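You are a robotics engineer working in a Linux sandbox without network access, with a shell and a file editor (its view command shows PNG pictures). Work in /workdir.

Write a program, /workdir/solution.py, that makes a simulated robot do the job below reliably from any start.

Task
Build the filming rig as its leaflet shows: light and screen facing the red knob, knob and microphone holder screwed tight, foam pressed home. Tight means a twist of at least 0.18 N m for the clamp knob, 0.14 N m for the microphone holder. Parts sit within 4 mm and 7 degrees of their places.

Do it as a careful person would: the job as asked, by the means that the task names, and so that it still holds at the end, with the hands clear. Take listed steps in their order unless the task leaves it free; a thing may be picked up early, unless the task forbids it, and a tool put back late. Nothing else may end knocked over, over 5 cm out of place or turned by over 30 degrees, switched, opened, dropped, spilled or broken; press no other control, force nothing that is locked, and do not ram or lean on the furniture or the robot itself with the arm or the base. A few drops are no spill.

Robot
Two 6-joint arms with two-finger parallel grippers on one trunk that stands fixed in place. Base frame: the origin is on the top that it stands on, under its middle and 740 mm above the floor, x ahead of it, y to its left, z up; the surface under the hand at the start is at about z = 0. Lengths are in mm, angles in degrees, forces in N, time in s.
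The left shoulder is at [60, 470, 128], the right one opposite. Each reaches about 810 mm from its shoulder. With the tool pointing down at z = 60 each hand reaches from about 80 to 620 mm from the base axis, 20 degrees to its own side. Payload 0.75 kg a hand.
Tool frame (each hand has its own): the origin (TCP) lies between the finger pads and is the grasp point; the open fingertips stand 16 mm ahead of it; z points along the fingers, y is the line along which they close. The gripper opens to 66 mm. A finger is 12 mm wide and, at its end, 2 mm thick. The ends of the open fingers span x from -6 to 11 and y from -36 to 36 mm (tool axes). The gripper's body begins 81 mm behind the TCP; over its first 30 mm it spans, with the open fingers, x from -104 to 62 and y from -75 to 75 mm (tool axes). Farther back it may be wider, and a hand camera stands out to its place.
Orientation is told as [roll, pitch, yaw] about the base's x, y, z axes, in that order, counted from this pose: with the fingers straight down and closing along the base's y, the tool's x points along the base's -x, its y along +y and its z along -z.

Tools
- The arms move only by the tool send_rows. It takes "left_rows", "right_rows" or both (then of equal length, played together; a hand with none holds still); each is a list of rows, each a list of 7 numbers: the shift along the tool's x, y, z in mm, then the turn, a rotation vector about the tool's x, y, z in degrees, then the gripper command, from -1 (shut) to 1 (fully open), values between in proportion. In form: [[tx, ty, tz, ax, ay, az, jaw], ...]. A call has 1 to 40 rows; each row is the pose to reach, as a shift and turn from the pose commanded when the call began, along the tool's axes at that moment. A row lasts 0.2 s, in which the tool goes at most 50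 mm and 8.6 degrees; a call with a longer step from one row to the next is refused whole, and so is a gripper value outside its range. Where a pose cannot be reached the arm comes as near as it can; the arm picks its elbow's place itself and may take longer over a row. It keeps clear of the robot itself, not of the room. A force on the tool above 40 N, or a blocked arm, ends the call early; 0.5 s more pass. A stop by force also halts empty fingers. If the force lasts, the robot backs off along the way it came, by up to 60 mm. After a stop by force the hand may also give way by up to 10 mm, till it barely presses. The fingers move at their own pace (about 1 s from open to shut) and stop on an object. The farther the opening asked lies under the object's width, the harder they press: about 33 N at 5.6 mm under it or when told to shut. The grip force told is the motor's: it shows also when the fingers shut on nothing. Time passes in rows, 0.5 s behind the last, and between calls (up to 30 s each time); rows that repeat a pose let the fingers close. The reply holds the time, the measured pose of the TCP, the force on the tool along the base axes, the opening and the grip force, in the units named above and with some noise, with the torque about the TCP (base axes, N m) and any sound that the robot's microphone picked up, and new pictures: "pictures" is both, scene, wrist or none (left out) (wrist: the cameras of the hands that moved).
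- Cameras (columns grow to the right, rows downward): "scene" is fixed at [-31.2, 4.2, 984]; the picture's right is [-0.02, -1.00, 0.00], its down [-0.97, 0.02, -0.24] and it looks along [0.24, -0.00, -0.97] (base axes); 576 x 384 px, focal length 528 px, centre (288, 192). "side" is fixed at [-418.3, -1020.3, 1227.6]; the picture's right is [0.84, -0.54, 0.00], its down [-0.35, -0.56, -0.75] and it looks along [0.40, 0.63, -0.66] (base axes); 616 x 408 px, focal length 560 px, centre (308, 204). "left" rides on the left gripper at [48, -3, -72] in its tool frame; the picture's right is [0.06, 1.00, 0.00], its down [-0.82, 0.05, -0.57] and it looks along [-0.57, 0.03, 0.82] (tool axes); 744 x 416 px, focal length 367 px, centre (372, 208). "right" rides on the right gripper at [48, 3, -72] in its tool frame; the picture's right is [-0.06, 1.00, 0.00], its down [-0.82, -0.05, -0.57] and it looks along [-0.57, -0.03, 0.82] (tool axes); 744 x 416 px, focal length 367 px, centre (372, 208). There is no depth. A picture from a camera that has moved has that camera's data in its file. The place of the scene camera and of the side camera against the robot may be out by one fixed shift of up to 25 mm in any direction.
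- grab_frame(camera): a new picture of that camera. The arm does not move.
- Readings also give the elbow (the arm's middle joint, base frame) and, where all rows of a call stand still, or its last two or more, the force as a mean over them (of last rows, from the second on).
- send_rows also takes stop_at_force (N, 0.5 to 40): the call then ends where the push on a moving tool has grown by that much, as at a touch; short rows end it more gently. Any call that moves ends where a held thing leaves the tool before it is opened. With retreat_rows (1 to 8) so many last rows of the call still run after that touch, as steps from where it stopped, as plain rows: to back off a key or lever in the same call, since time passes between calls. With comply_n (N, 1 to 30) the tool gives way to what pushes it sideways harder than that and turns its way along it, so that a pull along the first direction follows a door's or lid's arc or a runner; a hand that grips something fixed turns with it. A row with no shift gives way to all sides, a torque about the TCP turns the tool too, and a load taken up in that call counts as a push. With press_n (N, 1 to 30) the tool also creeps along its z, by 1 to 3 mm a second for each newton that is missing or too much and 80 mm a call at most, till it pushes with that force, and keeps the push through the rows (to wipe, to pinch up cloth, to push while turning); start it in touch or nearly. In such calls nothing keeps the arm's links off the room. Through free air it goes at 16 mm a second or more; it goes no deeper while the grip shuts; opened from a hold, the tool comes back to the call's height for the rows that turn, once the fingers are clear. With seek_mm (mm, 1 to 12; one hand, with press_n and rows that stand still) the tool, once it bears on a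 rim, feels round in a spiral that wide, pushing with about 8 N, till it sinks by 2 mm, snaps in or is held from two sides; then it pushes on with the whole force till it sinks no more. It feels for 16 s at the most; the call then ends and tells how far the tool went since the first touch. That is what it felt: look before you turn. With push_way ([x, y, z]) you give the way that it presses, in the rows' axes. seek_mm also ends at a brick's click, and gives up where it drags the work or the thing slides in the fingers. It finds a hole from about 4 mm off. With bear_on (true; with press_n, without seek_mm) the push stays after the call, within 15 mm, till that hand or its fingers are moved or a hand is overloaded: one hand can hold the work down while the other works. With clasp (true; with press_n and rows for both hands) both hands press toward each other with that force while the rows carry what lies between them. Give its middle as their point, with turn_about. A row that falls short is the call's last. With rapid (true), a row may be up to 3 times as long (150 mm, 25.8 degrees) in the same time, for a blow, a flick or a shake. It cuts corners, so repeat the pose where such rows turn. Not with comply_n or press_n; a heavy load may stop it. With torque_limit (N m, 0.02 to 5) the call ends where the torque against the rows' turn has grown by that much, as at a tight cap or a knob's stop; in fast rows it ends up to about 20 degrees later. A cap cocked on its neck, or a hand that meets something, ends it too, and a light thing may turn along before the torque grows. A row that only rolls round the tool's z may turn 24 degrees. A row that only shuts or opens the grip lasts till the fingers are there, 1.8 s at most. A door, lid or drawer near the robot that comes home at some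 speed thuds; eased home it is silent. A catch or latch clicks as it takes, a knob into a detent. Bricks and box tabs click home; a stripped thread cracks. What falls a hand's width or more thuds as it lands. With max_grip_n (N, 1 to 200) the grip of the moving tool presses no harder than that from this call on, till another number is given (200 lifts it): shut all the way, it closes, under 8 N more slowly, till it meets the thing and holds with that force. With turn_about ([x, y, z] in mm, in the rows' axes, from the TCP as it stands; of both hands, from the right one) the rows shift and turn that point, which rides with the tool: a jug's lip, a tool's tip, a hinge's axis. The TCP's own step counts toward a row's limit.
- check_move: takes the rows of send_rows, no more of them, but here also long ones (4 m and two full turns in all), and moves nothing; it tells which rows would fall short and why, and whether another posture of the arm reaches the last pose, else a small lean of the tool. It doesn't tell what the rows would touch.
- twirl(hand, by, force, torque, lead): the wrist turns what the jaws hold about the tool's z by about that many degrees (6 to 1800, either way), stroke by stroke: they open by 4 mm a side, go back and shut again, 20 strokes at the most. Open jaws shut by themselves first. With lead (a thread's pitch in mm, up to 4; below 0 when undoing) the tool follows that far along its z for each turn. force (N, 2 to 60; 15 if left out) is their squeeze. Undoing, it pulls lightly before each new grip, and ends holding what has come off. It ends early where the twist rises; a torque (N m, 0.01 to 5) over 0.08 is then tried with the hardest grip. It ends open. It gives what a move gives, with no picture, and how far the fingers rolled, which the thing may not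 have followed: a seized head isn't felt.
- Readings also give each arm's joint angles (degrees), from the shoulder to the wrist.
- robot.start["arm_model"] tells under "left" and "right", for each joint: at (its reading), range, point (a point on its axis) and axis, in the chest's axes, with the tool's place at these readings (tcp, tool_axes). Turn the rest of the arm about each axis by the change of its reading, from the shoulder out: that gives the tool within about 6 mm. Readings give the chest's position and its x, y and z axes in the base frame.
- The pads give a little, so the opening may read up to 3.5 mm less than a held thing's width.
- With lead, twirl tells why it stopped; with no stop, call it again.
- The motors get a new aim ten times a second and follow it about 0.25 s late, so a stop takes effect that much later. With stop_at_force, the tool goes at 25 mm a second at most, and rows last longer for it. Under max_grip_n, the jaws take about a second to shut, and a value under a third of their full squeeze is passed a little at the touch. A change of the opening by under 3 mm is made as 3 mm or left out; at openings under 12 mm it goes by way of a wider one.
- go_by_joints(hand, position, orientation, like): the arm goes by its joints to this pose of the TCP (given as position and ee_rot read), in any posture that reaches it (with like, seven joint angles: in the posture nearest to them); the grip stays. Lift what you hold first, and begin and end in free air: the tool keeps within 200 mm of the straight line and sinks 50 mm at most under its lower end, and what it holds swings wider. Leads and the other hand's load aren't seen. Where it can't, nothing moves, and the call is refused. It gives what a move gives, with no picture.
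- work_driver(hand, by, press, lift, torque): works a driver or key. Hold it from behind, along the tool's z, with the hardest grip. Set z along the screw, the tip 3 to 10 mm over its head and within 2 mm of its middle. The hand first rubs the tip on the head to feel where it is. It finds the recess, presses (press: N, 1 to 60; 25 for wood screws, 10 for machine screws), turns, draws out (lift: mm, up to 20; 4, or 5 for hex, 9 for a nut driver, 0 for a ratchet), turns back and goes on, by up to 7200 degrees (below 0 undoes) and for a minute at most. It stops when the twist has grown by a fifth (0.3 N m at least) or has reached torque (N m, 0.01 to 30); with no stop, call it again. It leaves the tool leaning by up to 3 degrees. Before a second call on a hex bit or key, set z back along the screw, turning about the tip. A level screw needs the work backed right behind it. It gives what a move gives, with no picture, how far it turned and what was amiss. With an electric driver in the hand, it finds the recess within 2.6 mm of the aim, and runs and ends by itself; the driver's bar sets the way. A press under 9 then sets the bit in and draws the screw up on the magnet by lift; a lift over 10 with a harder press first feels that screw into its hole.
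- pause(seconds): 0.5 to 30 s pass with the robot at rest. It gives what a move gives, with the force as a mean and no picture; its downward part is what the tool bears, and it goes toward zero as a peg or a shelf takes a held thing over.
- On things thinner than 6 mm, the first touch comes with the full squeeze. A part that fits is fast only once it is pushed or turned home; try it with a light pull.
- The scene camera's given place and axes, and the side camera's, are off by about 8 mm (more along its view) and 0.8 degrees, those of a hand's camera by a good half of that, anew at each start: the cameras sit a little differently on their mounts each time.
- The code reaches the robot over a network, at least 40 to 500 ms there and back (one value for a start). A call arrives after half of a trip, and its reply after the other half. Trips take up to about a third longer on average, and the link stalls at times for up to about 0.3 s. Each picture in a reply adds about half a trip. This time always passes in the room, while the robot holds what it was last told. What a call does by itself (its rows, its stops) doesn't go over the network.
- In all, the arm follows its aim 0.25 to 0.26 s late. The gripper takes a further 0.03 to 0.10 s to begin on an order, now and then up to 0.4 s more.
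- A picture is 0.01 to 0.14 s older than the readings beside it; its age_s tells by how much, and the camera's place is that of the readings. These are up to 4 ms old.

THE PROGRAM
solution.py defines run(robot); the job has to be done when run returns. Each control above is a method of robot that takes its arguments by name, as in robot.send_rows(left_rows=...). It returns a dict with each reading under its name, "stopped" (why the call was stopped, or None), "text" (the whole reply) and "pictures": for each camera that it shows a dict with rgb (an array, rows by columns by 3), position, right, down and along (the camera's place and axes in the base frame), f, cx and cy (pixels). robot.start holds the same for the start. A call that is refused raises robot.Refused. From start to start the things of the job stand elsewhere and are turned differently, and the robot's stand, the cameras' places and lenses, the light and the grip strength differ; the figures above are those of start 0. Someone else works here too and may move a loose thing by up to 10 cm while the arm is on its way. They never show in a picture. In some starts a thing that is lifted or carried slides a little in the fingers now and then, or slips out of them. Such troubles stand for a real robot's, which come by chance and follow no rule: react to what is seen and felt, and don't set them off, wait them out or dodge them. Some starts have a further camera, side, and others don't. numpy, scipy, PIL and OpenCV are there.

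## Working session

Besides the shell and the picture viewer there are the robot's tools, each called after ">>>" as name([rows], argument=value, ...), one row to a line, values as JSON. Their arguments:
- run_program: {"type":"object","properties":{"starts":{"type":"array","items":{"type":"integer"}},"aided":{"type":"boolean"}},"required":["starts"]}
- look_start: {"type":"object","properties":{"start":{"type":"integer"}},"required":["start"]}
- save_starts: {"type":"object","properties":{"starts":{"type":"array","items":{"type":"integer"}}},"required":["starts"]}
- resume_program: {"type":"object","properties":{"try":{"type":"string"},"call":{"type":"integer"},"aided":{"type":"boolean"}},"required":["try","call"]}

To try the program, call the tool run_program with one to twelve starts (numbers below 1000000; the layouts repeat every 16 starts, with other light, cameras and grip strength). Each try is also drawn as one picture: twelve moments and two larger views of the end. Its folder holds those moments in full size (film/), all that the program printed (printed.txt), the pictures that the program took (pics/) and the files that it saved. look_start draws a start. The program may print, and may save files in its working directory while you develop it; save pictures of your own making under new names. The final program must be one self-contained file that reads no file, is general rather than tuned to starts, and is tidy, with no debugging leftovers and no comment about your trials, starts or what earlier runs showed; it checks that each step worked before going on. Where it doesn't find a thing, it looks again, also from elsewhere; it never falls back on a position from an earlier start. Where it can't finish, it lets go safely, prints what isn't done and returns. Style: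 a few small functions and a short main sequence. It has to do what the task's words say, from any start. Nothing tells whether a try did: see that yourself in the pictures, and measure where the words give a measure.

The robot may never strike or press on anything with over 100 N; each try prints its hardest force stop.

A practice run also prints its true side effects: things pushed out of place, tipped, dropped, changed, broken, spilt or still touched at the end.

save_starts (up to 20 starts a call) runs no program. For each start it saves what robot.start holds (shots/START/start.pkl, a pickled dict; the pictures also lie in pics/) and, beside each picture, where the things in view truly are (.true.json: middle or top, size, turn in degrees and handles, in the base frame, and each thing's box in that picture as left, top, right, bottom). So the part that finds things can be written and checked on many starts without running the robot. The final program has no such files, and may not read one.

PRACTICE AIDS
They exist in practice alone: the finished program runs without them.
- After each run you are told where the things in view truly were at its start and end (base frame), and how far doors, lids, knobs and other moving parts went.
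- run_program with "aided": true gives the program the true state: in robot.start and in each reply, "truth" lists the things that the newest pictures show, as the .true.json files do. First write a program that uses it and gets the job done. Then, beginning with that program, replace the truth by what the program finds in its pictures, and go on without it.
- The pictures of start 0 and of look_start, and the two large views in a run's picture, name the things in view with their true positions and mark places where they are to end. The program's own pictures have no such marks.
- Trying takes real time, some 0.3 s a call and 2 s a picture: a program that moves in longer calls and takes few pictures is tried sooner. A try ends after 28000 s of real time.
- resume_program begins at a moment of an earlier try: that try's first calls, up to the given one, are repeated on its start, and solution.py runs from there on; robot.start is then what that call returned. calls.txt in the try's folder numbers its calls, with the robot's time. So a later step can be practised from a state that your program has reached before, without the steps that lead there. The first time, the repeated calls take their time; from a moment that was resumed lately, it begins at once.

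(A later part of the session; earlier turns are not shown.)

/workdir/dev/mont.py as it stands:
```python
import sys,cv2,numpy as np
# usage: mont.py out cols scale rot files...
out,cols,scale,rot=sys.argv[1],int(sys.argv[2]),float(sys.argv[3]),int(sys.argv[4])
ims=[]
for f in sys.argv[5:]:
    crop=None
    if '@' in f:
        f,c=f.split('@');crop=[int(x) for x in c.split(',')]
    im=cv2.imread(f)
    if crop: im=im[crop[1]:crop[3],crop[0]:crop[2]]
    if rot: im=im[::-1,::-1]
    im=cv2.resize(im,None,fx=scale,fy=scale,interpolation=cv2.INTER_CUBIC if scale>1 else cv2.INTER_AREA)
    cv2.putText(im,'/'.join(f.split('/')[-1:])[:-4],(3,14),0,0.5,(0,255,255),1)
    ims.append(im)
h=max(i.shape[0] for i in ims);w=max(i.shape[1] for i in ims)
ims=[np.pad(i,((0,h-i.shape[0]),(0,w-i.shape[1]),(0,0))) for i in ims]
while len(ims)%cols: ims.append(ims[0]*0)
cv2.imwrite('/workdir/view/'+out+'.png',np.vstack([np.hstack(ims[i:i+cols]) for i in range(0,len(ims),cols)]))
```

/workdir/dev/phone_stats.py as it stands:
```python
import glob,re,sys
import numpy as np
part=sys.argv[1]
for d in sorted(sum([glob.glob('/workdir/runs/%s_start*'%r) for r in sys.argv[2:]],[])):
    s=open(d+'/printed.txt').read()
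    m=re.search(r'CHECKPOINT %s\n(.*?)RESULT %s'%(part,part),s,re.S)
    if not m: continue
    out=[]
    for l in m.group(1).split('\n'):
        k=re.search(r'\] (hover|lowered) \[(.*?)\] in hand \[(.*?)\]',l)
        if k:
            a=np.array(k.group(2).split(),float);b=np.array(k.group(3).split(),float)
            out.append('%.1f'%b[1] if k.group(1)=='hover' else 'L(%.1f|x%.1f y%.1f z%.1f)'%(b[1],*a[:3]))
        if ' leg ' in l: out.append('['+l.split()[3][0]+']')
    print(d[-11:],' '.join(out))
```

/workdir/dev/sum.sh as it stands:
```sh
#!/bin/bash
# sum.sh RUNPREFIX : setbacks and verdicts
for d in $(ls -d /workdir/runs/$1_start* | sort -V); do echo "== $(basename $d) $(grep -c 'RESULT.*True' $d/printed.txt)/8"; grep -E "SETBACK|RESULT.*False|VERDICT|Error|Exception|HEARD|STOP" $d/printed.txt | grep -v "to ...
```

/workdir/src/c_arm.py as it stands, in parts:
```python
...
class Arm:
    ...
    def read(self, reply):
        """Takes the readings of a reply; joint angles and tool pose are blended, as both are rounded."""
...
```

```bash
cd /workdir; dev/sum.sh 040 | cut -c1-200; python dev/phone_stats.py phone 040; sed -n '/CHECKPOINT phone/,/RESULT phone/p' runs/040_start101/printed.txt | cut -c1-190 | head -90
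```

```text
== 040_start23 8/8
[505 1230s] STOP send_rows stopped in row 12 (left hand): it sank and bears again, or is held from two sides; the commanded pose is now t
[662 1551s] VERDICT crad [0. 2. 0.] t0 y0 knob [0. 0. 0.] t0 y0 hold [0. 0. 0.] t0 y0 post [1. 0. 0.] t0 y-1 ring [0. 0. 1.] t0 y-1 phon [-1.  1.  0.] t0 y0 micr [-1.  0.  1.] t0 y0 foam [-1.  0.  0.]
== 040_start26 8/8
[560 1322s] VERDICT crad [0. 0. 0.] t0 y0 knob [0. 0. 0.] t0 y0 hold [0. 0. 0.] t0 y0 post [ 0. -1.  0.] t0 y0 ring [-1. -1.  1.] t0 y0 phon [-1. -1.  0.] t0 y0 micr [0. 0. 1.] t0 y0 foam [0. 0. 0.] t
== 040_start32 8/8
[586 1266s] VERDICT crad [0. 0. 0.] t0 y0 knob [0. 0. 0.] t0 y0 hold [0. 1. 0.] t0 y0 post [0. 0. 0.] t0 y0 ring [0. 0. 1.] t0 y0 phon [ 0. -1.  0.] t0 y0 micr [-1.  0.  1.] t0 y0 foam [-1.  0.  0.] t
== 040_start47 8/8
[563 1226s] STOP send_rows stopped in row 2 (right hand): the held thing left the tool; the commanded pose is now the measured one
[621 1321s] VERDICT crad [0. 0. 0.] t0 y0 knob [0. 0. 0.] t0 y0 hold [0. 0. 0.] t0 y0 post [1. 1. 0.] t0 y0 ring [1. 1. 1.] t0 y0 phon [0. 0. 0.] t0 y0 micr [0. 0. 1.] t0 y0 foam [0. 0. 0.] t0 y0
== 040_start97 8/8
[83 222s] SETBACK the knob isn't where it was
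[526 1272s] STOP send_rows stopped in row 2 (right hand): the held thing left the tool; the commanded pose is now the measured one
[578 1365s] VERDICT crad [0. 0. 0.] t0 y-1 knob [0. 0. 0.] t0 y0 hold [0. 0. 0.] t0 y0 post [1. 1. 0.] t0 y0 ring [0. 1. 1.] t0 y0 phon [3. 0. 0.] t0 y0 micr [-1.  0.  1.] t0 y0 foam [-1.  0.  0.] t0 
== 040_start98 8/8
[423 1022s] STOP send_rows stopped in row 7 (right hand): the held thing left the tool; the commanded pose is now the measured one
[423 1022s] SETBACK the right hand stopped in row 7 (right hand): the held thing left the tool; the commanded pose is now the measured one
[593 1356s] VERDICT crad [ 0. -1.  0.] t0 y1 knob [0. 0. 0.] t0 y0 hold [ 0. -1.  0.] t0 y0 post [0. 0. 0.] t0 y0 ring [1. 0. 1.] t0 y0 phon [ 1. -1.  0.] t0 y0 micr [ 0. -1.  1.] t0 y0 foam [ 0. -1. 
== 040_start99 8/8
[704 1571s] VERDICT crad [1. 0. 0.] t0 y0 knob [0. 0. 0.] t0 y0 hold [0. 1. 0.] t0 y0 post [0. 0. 0.] t0 y0 ring [0. 0. 1.] t0 y0 phon [-1. -1.  0.] t0 y1 micr [-1.  1.  1.] t0 y0 foam [-1.  1.  0.] t
== 040_start100 8/8
[220 635s] SETBACK the holder isn't where it was
[664 1787s] VERDICT crad [0. 0. 0.] t0 y0 knob [0. 1. 0.] t0 y0 hold [ 0. -1.  0.] t0 y0 post [1. 1. 0.] t0 y0 ring [1. 1. 1.] t0 y0 phon [1. 0. 0.] t0 y-1 micr [ 0. -1.  1.] t0 y0 foam [ 0. -1.  0.] 
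== 040_start101 5/8
[415 1083s] STOP send_rows stopped in row 6 (left hand): the held thing left the tool; the commanded pose is now the measured one
[415 1083s] SETBACK the left hand stopped in row 6 (left hand): the held thing left the tool; the commanded pose is now the measured one
[465 1246s] SETBACK the phone can't be brought to its place from where it seems to be
[480 1291s] SETBACK the phone can't be brought to its place from where it seems to be
[504 1379s] SETBACK the phone can't be brought to its place from where it seems to be
[520 1428s] SETBACK the phone can't be brought to its place from where it seems to be
[574 1624s] SETBACK the phone can't be brought to its place from where it seems to be
[589 1666s] SETBACK the phone can't be brought to its place from where it seems to be
[642 1845s] SETBACK the phone can't be brought to its place from where it seems to be
== 040_start102 8/8
[573 1216s] VERDICT crad [-1.  0.  0.] t0 y0 knob [-1.  0.  0.] t0 y0 hold [-1.  0.  0.] t0 y0 post [0. 0. 0.] t0 y0 ring [0. 0. 1.] t0 y0 phon [0. 0. 0.] t0 y0 micr [-1.  0.  1.] t0 y0 foam [-1.  0. 
== 040_start104 8/8
[570 1247s] VERDICT crad [1. 0. 0.] t0 y0 knob [0. 0. 0.] t0 y0 hold [0. 1. 0.] t0 y0 post [-1.  0.  0.] t0 y0 ring [-2.  0.  1.] t0 y0 phon [ 2. -1.  0.] t0 y1 micr [0. 1. 1.] t0 y0 foam [0. 1. 0.] t
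== 040_start105 8/8
[551 1196s] STOP send_rows stopped in row 3 (right hand): the held thing left the tool; the commanded pose is now the measured one
[551 1196s] SETBACK the right hand stopped in row 3 (right hand): the held thing left the tool; the commanded pose is now the measured one
[606 1281s] VERDICT crad [0. 1. 0.] t0 y-1 knob [0. 0. 0.] t0 y0 hold [1. 0. 0.] t0 y0 post [ 1. -1.  0.] t0 y0 ring [ 1. -1.  1.] t0 y0 phon [ 2. -1.  0.] t0 y-1 micr [ 1. -1.  1.] t0 y0 foam [ 1. -1
40_start100 [l] 0.1 0.4 L(0.4|x0.4 y0.6 z1.6) [l] -0.2 -0.2 L(-0.3|x1.2 y0.4 z1.0)
40_start101 [l]
40_start102 [l] 0.4 0.3 0.2 L(0.3|x0.5 y0.2 z0.2)
40_start104 [l] [r] 0.0 0.0 L(0.1|x1.1 y-0.2 z0.7)
40_start105 [l] -0.0 0.1 L(-0.0|x0.8 y-0.6 z0.3)
040_start23 [l] 0.4 0.5 0.5 L(0.6|x-1.0 y-0.4 z16.4) 0.6 0.6 L(0.7|x-0.2 y3.1 z2.4) [l] -0.3 -0.3 L(-0.2|x-0.9 y-0.9 z0.9)
040_start26 [l] 0.5 -0.5 -1.0 L(-0.9|x-0.8 y0.7 z1.0)
040_start32 [l] 0.1 0.1 L(0.0|x0.2 y-0.5 z0.8)
040_start47 [l] -0.5 -0.4 L(-0.4|x-0.1 y0.1 z1.4) [l] 0.2 0.1 L(0.1|x-0.0 y0.2 z1.1)
040_start97 [l] -0.6 -0.6 L(-0.6|x0.5 y-1.1 z0.8)
040_start98 [r] [r] -0.0 -0.1 L(-0.0|x1.2 y0.0 z0.8)
040_start99 [l] 0.3 0.4 L(0.4|x0.2 y-0.5 z0.8) [l] -1.0 -1.0 -0.9 L(-0.9|x-1.2 y0.4 z0.8)
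[403 1050s] CHECKPOINT phone
[403 1050s] plan phone 120 11 [14.1 16.3  inf  8.1] 8.08
[403 1050s] leg left [ -0.35   0.    64.6    0.   135.     0.  ] [240.   0. 295.]
  pic 101 left base 0.92/158 crad 0.99/99 knob 0.97/25 hold 0.91/38 post 0.92/39 ring 0.97/16 boar 0.85/340 phon 0.99/99
[409 1071s]   settle 2 [-1.15  0.52  0.43] [ 0.03  0.23  0.61 -0.51 -0.09  0.43]
  pic 102 left base 0.74/162 crad 0.78/94 knob 0.64/24 hold 0.95/24 post 0.97/45 boar 0.79/339 phon 0.92/107
  trials 0.93 0.93 0.93 0.93
[411 1075s] at grasp [ 0.89  1.26  0.49  0.02 -0.04  0.31] [-7.7  3.3  1.7]
[412 1077s] gripped phone 8.4 9 33.4
  pic 103 left base 0.91/133 crad 0.94/102 knob 0.95/32 hold 0.81/50 ring 0.95/40 boar 0.92/114 phon 0.99/103
[414 1080s] lifted [-0.82  0.08 -1.04 -0.04 -0.24 -0.16] 8.4
[415 1083s] STOP send_rows stopped in row 6 (left hand): the held thing left the tool; the commanded pose is now the measured one
Setback: the left hand stopped in row 6 (left hand): the held thing left the tool; the commanded pose is now the measured one.
[415 1083s] SETBACK the left hand stopped in row 6 (left hand): the held thing left the tool; the commanded pose is now the measured one
  pic 104 left boar 0.67/291 micr 0.96/130
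  pic 105 left base 1.00/45 hold 0.92/64 boar 0.71/483 micr 0.95/59
  pic 106 left base 0.96/157 crad 0.75/149 hold 0.87/31 post 0.96/38 ring 0.88/169 boar 0.73/456
  pic 107 right base 1.00/57 hold 1.00/16 boar 0.68/337 micr 0.97/131
  pic 108 right base 1.00/136 crad 0.78/21 post 1.00/27 ring 1.00/84 boar 0.73/449 micr 1.00/58
[435 1137s]     seat phone [218.94 -36.03  21.3 ] [ 36.31 -21.53   0.  ] 0.25
[435 1137s]     seat phone [450.24 222.24  12.  ] [ -1.75 -32.17   0.  ] 0.24
[435 1137s]     spot phone [90.  0.  0.] [423.99 110.94   0.  ] 91.44 0.0
[435 1137s]     spot phone [90.  0.  0.] [335.04 -61.21  16.  ] 69.36 0.38
[435 1137s]     spot phone [90.  0.  0.] [ 560.92 -323.47    0.  ] 95.64 0.41
[435 1137s]     spot phone [90.  0.  0.] [174.61 -16.3   16.  ] 74.04 0.39
[435 1137s] find phone 0.41 [ 526.09 -326.91    4.5 ] [66.52 73.42 73.42]
  pic 111 left base 1.00/33 hold 0.95/59 ring 0.95/138 boar 0.79/463 micr 0.96/88 foam 1.00/15
  pic 112 left base 0.97/165 crad 0.89/126 knob 0.96/30 post 0.91/16 ring 0.95/195 boar 0.79/111 micr 1.00/92
  pic 113 left base 1.00/77 hold 0.94/84 boar 0.53/227 micr 0.96/46
  pic 114 left base 0.99/144 crad 0.93/121 knob 0.98/47 hold 0.86/81 ring 0.90/107 micr 0.99/89
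  pic 115 left base 0.98/167 crad 0.72/80 hold 0.78/18 post 1.00/18 ring 0.89/210 micr 0.97/47
  pic 116 left base 1.00/52 boar 0.87/103 micr 0.93/102
  pic 117 right base 0.99/200 crad 0.97/182 knob 0.98/45 hold 0.95/70 post 1.00/21 ring 0.98/356 boar 0.77/272 micr 0.92/54
  pic 118 right base 1.00/185 crad 0.96/224 knob 1.00/52 hold 0.93/72 ring 0.92/119 micr 0.98/38
  pic 119 right base 0.99/169 crad 0.92/163 knob 0.96/46 hold 0.92/53 ring 1.00/19 boar 0.46/141
  pic 120 right base 0.98/215 crad 0.91/60 knob 1.00/48 hold 0.92/84 ring 0.98/261 boar 0.66/123 micr 0.90/44
  pic 121 right base 1.00/191 crad 0.95/180 knob 0.99/50 hold 0.97/85 post 0.94/23 ring 0.98/403 boar 0.91/70 micr 0.99/38
  pic 122 right base 0.87/37 crad 0.94/51 knob 1.00/15 hold 0.97/43 foam 1.00/37
[465 1246s]     seat phone [218.94 -36.03  21.3 ] [37.89 -2.95  0.  ] 0.18
[465 1246s]     seat phone [450.24 222.24  12.  ] [ -1.75 -31.95   0.  ] 0.19
[465 1246s]     spot phone [90.  0.  0.] [424.91 110.34   0.  ] 91.44 0.0
[465 1246s]     spot phone [90.  0.  0.] [332.92 -70.91  16.  ] 72.6 0.35
[465 1246s]     spot phone [90.  0.  0.] [167.23 -31.07  16.  ] 72.6 0.36
[465 1246s]     spot phone [90.  0.  0.] [ 557.23 -314.28    0.  ] 90.0 0.52
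[465 1246s]     spot phone [90.  0.  0.] [ 640.91 -314.93    0.  ] 89.04 0.35
[465 1246s] find phone 0.52 [ 522.23 -314.28    4.5 ] [69.28 69.28 69.28]
  pic 107 right phon 0.00/34
  pic 108 right phon 0.08/19
  pic 110 side phon 0.82/24
  pic 118 right phon 0.06/35
  pic 119 right phon 0.15/36
  pic 120 right phon 0.11/27
  pic 121 right phon 0.55/28!20
  pic 122 right phon 0.06/29
[465 1246s] plan phone 0 11 [inf inf inf] inf
Setback: the phone can't be brought to its place from where it seems to be.
[465 1246s] SETBACK the phone can't be brought to its place from where it seems to be
  pic 123 right foam 1.00/14
  pic 124 right base 1.00/27
  pic 125 right foam 1.00/56
[480 1291s]     seat phone [218.65 -38.12  21.3 ] [ 37.89 -21.1    0.  ] 0.46
[480 1291s]     seat phone [451.3 219.8  12. ] [-46.83 -42.03   0.  ] 0.27
[480 1291s]     spot phone [90.  0.  0.] [ 557.69 -317.56    0.  ] 89.04 0.45
[480 1291s]     spot phone [90.  0.  0.] [ 595.22 -355.21    0.  ] -0.96 0.3
[480 1291s]     spot phone [90.  0.  0.] [431.97 119.52   0.  ] 89.04 0.0
[480 1291s]     spot phone [90.  0.  0.] [159.39 -17.69  16.  ] 72.6 0.51
[480 1291s]     spot phone [90.  0.  0.] [283.31 -25.03  16.  ] 165.96 0.0
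[480 1291s]     spot phone [90.  0.  0.] [202.17 583.37   0.  ] -1.44 0.26
[480 1291s] find phone 0.51 [125.99  -7.23  20.5 ] [76.64 56.3  56.3 ]
  pic 123 right phon 0.36/61
  pic 124 right phon 0.01/59
  pic 125 right phon 0.01/60
  pic 126 scene phon 0.70/36
  pic 127 side phon 0.82/35
[480 1291s] plan phone 0 11 [inf inf inf] inf
Setback: the phone can't be brought to its place from where it seems to be.
[480 1291s] SETBACK the phone can't be brought to its place from where it seems to be
  pic 128 left base 0.98/181 crad 0.94/173 hold 0.90/66 post 1.00/28 ring 0.92/239 micr 0.94/123
  pic 129 left base 0.98/207 crad 0.90/190 knob 0.92/46 hold 0.94/72 post 0.92/16 ring 0.94/382 micr 0.88/85
  pic 130 left base 0.99/211 crad 0.86/66 knob 0.92/23 post 0.85/21 ring 0.83/351
  pic 131 right base 0.99/256 crad 0.99/240 knob 1.00/65 hold 0.95/109 post 0.73/14 ring 0.75/172
  pic 132 right base 1.00/224 crad 0.90/204 knob 0.99/59 hold 0.99/21 post 0.95/28 micr 1.00/17
  pic 133 right base 0.98/221 crad 0.98/211 knob 0.96/62 hold 0.97/41 post 1.00/23 ring 0.97/60 boar 0.69/50
[504 1379s]     seat phone [222.64 -42.6   21.3 ] [34.13 -5.51  0.  ] 0.21
[504 1379s]     seat phone [451.55 220.09  12.  ] [-47.43 -43.23   0.  ] 0.2
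[504 1379s]     spot phone [90.  0.  0.] [425.37 108.31   0.  ] 93.6 0.0
[504 1379s]     spot phone [90.  0.  0.] [164.46 -19.07  16.  ] 69.0 0.29
[504 1379s]     spot phone [90.  0.  0.] [ 561.8  -316.17    0.  ] 87.36 0.52
[504 1379s]     spot phone [90.  0.  0.] [302.92 -12.16  16.  ] 162.6 0.0
[504 1379s]     spot phone [90.  0.  0.] [198.39 584.39   0.  ] -2.64 0.26
```

```bash
cd /workdir; python dev/mont.py m 2 0.5 0 runs/040_start101/v103.jpg runs/040_start101/v104.jpg runs/040_start101/v105.jpg runs/040_start101/v106.jpg runs/040_start101/v107.jpg runs/040_start101/v108.jpg; grep -H "left the tool" runs/0[2-4]*/printed.txt | grep STOP | cut -c1-90 | wc -l; ls -d runs/0[2-4]*_start* | wc -l; python - <<'E'
import glob,re
for d in sorted(glob.glob('runs/0[2-4]*_start*')):
    try: L=open(d+'/printed.txt').read().split('\n')
    except: continue
    for i,l in enumerate(L):
        if 'STOP' in l and 'left the tool' in l:
            prev=[x for x in L[:i] if x.startswith('[')]
            g=[x for x in prev if 'gripped' in x]
            print(d[5:],l[:48],'|',g[-1][:50] if g else '','|',prev[-1][:40])
E
```

```text
27
70
022_start0 [761 1303s] STOP send_rows stopped in row 1 (rig | [760 1302s] gripped foam 38.2 42 1.1 | [760 1302s] gripped foam 38.2 42 1.1
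025_start1 [555 1152s] STOP send_rows stopped in row 2 (rig | [488 1049s] gripped microphone 24.4 26 33.2 | [554 1151s] at grasp [ 0.6   0.92 -0.92 
025_start2 [509 1142s] STOP send_rows stopped in row 2 (rig | [460 1046s] gripped microphone 24.6 26 26.6 | [508 1140s] at grasp [ 0.54 -0.14 -0.3  
025_start4 [598 1278s] STOP send_rows stopped in row 2 (rig | [554 1204s] gripped microphone 24.9 26 21.2 | [597 1276s] at grasp [-0.56  1.17 -0.83 
026_start3 [586 1286s] STOP send_rows stopped in row 2 (rig | [537 1190s] gripped microphone 24.8 26 31.4 | [585 1284s] at grasp [ 0.1  -0.43 -0.24 
031_start10 [565 1323s] STOP send_rows stopped in row 2 (rig | [521 1231s] gripped microphone 25.0 26 30.4 | [564 1321s] at grasp [-1.27  1.18 -1.27 
031_start10 [566 1324s] STOP send_rows stopped in row 3 (rig | [565 1323s] gripped foam 33.3 42 3.2 | [565 1323s] gripped foam 33.3 42 3.2
031_start10 [567 1326s] STOP send_rows stopped in row 2 (rig | [565 1323s] gripped foam 33.3 42 3.2 | [566 1324s] SETBACK the right hand stopp
031_start10 [568 1327s] STOP send_rows stopped in row 3 (rig | [565 1323s] gripped foam 33.3 42 3.2 | [567 1326s] STOP send_rows stopped in ro
031_start10 [589 1380s] STOP send_rows stopped in row 2 (rig | [565 1323s] gripped foam 33.3 42 3.2 | [588 1378s] at grasp [-0.94  0.36 -1.58 
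031_start6 [543 1194s] STOP send_rows stopped in row 2 (rig | [478 1074s] gripped microphone 25.2 26 24.4 | [542 1192s] at grasp [ 0.06 -0.85  1.18 
031_start7 [209 522s] STOP send_rows stopped in row 1 (left | [89 216s] gripped knob 25.5 27 19.8 | [203 516s] stroke 12.3 -66.6 -0.03 [ 1.6
031_start7 [703 1435s] STOP send_rows stopped in row 2 (rig | [659 1352s] gripped microphone 24.9 26 20.2 | [702 1433s] at grasp [-0.55  1.03 -0.63 
031_start9 [515 1128s] STOP send_rows stopped in row 2 (rig | [469 1034s] gripped microphone 32.5 26 33.1 | [514 1126s] at grasp [-1.11 -1.23  0.01 
033_start28 [1113 2282s] STOP send_rows stopped in row 2 (ri | [1071 2204s] gripped microphone 24.8 26 31.9 | [1112 2280s] at grasp [-1.03 -0.87 -1.05
033_start28 [1114 2283s] STOP send_rows stopped in row 2 (ri | [1113 2282s] gripped foam 33.3 42 4.3 | [1113 2282s] gripped foam 33.3 42 4.3
037_start20 [380 887s] STOP send_rows stopped in row 8 (left | [379 884s] gripped post 15.0 16 21.6 | [379 884s] gripped post 15.0 16 21.6
038_start25 [247 643s] STOP send_rows stopped in row 7 (righ | [246 641s] gripped holder 28.2 29 27.9 | [246 641s] gripped holder 28.2 29 27.9
038_start35 [244 603s] STOP send_rows stopped in row 8 (left | [243 601s] gripped holder 27.9 29 32.9 | [243 601s] gripped holder 27.9 29 32.9
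038_start47 [598 1240s] STOP send_rows stopped in row 2 (rig | [556 1167s] gripped microphone 24.6 26 33.2 | [597 1238s] at grasp [ 0.42 -0.47  0.45 
039_start17 [727 1769s] STOP send_rows stopped in row 7 (rig | [726 1766s] gripped microphone 24.7 26 33.3 | [726 1766s] gripped microphone 24.7 26 3
039_start24 [745 1744s] STOP send_rows stopped in row 2 (rig | [700 1657s] gripped microphone 24.8 26 33.3 | [744 1742s] at grasp [ 0.17  0.42  1.09 
040_start101 [415 1083s] STOP send_rows stopped in row 6 (lef | [412 1077s] gripped phone 8.4 9 33.4 | [414 1080s] lifted [-0.82  0.08 -1.04 -0
040_start105 [551 1196s] STOP send_rows stopped in row 3 (rig | [550 1195s] gripped foam 25.7 42 23.2 | [550 1195s] gripped foam 25.7 42 23.2
040_start47 [563 1226s] STOP send_rows stopped in row 2 (rig | [521 1151s] gripped microphone 24.6 26 32.9 | [562 1224s] at grasp [ 0.86 -0.98  0.05 
040_start97 [526 1272s] STOP send_rows stopped in row 2 (rig | [487 1188s] gripped microphone 24.7 26 32.5 | [525 1270s] at grasp [-0.72  0.24 -1.18 
040_start98 [423 1022s] STOP send_rows stopped in row 7 (rig | [422 1020s] gripped phone 8.7 9 20.7 | [422 1020s] gripped phone 8.7 9 20.7
```

View /workdir/view/m.png

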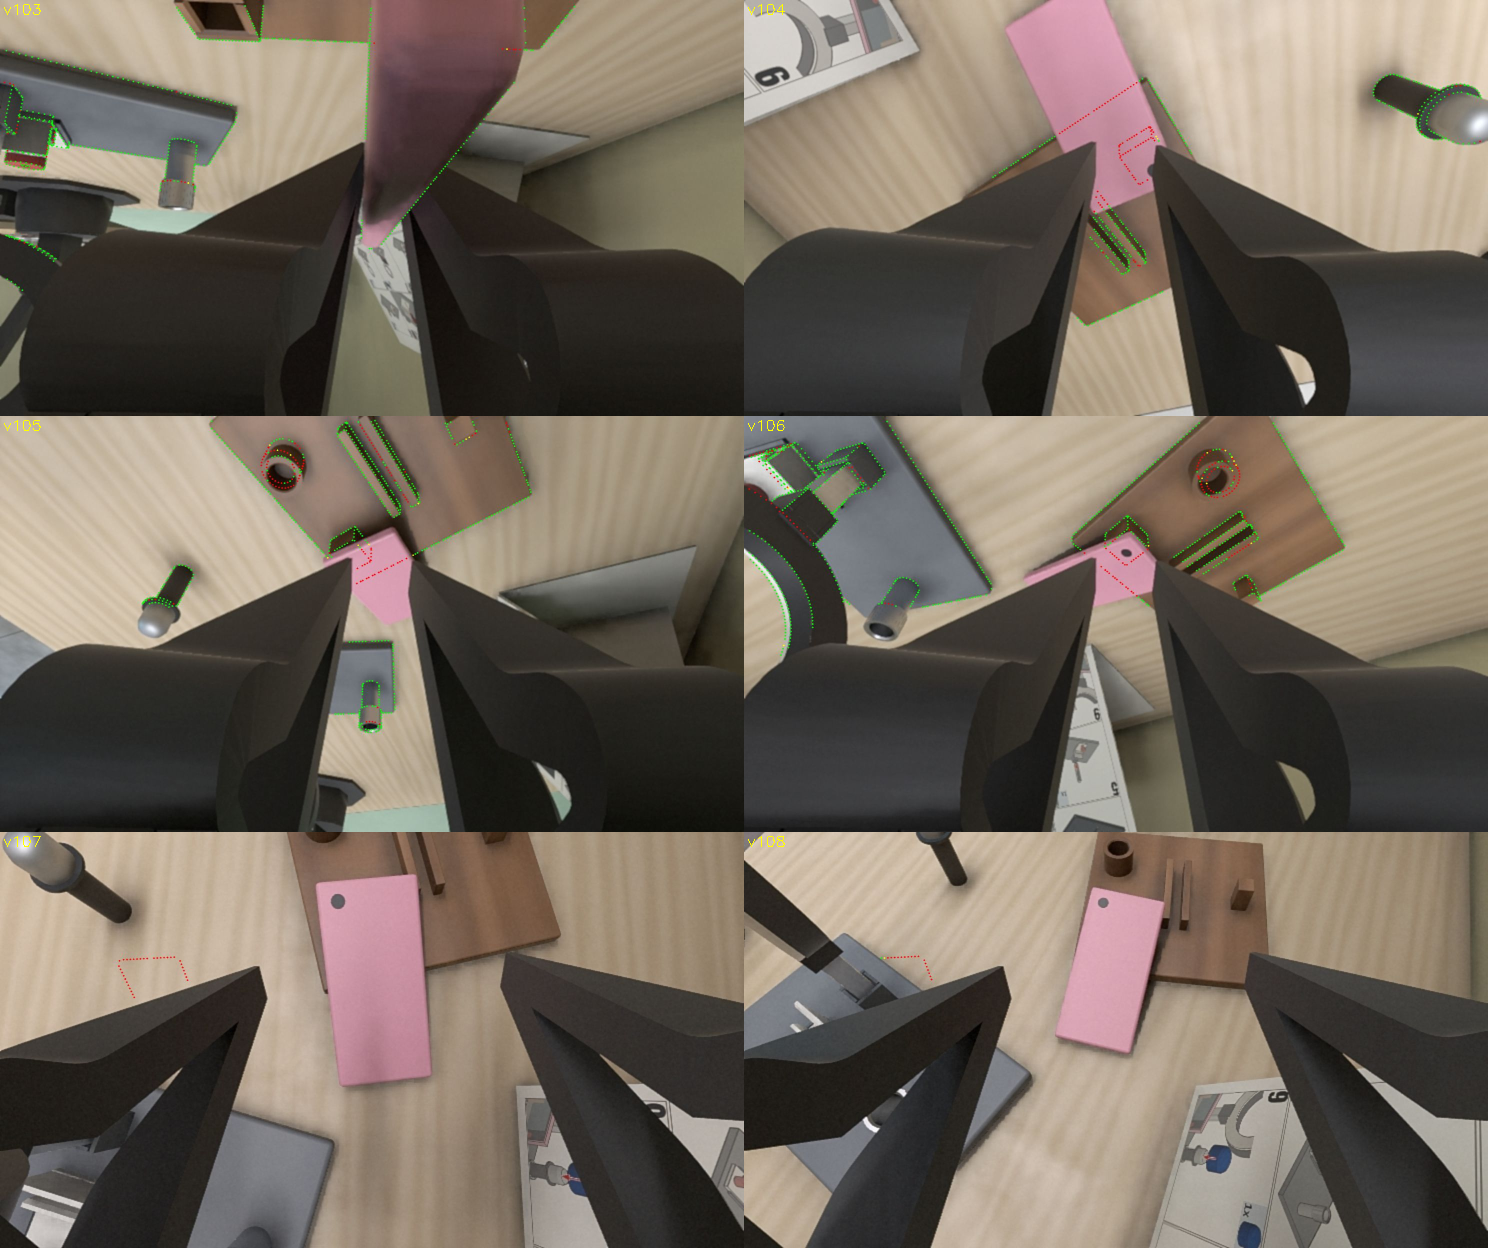

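```bash
cd /workdir; cat dev/snap.py; ls dev; nproc; python - <<'E'
import cv2,glob
a=cv2.imread(sorted(glob.glob('runs/040_start101/pics/*right.png'))[0]);print(a.shape,len(glob.glob('runs/040_start101/pics/*png')))
E
sed -n '/CHECKPOINT foam/,/RESULT foam/p' runs/040_start105/printed.txt | grep -v "pic \|trials\|settle\|spot\|seat" | cut -c1-170 | head -24
```

```text
def run(robot):
    for c in ('scene','side','left','right'):
        try: cv2.imwrite('s_'+c+'.png',robot.grab_frame(camera=c)['pictures'][c]['rgb'][...,::-1])
        except Exception as e: print(e)
    print(robot.start['text']);print(' '*3000)
col.py
debug.py
e1.py
e10.py
e11.py
e2.py
e3.py
e4.py
e5.py
e6.py
e7.py
e8.py
e9.py
f.sh
final.sh
fing.py
fing2.py
fing3.py
fit0.py
fit1.py
handfit.py
kin.py
lib0.py
mk.sh
mont.py
off.py
phone_stats.py
pr.sh
r1.py
r2.py
sheet.py
small.py
small2.py
snap.py
sub.py
sum.sh
t2.py
tfind.py
tplan.py
tplan2.py
treg.py
tring.py
worst.py
2
(416, 744, 3) 291
[541 1172s] CHECKPOINT foam
[541 1172s] plan foam 9 23 [2.4] 2.41
[541 1172s] leg right [ -3.    0.   26.5 180.    0.    0. ] [ 346.4 -108.5  117.3]
[549 1193s] at grasp [-0.29 -1.4  -0.8   0.13 -0.05  0.38] [1.2 0.2 3.6]
[550 1195s] gripped foam 25.7 42 23.2
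[551 1196s] STOP send_rows stopped in row 3 (right hand): the held thing left the tool; the commanded pose is now the measured one
Setback: the right hand stopped in row 3 (right hand): the held thing left the tool; the commanded pose is now the measured one.
[551 1196s] SETBACK the right hand stopped in row 3 (right hand): the held thing left the tool; the commanded pose is now the measured one
[555 1202s] plan foam 1 24 [2.] 2.04
[555 1202s] leg right [ -3.02   0.01  26.81 180.    -0.02  -0.08] [ 346.4 -108.6  117.3]
[556 1207s] vantage left 9 4.34 [287.55  57.83 280.43]
[560 1212s] hover [-0.49 -0.98 47.97 -0.93  2.42 -2.05] in hand [  2.23  -0.    25.42 177.62  26.29   4.28]
[566 1224s] hover [-0.65 -0.15 32.84 -0.46  1.36 -0.02] in hand [  2.14   0.06  25.13 177.36  26.26   6.07]
[578 1240s]   sink 27.64 30.0 29.21 [4. 4. 3. 4. 4. 4. 4. 4. 4. 4. 3. 3. 5.] 
[580 1240s] lowered [-1.09 -0.55  3.63 -0.41  1.18 -0.35] in hand [  2.23   0.1   25.12 177.35  26.34   5.82]
[584 1245s] inspect foam [-0.23 -0.05  2.28 -0.16  0.73 -0.34] [0.22 0.21 0.32 0.25 0.3  0.72]
[584 1245s] press with right [  3.    0.   59.5   0.  180.    0. ]
[591 1262s] at grasp [ 0.5   0.04 -1.82  0.25  0.03  0.14] [6.4 8.7 2.3]
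[592 1265s] HEARD heard: snap
[592 1265s] press 10 [ 1.27 -0.17  3.76  1.38  1.37  0.25] [ 4.4  7.2 13.7] heard: snap
[597 1271s] inspect foam [-0.16  0.19  2.02 -0.41  0.05 -0.33] [0.27 0.3  0.72 0.39 0.29 0.93]
[597 1271s] errors base [ 4.  0. -0.] crad [ 4.  1. -1.] knob [ 5.  1. -0.] hold [ 4.  1. -0.] post [ 5.  1. -1.] ring [ 4.  1. -1.] phon [ 5.  1. -0.] micr [ 5.  1. -0.]
[597 1271s] RESULT foam True
```

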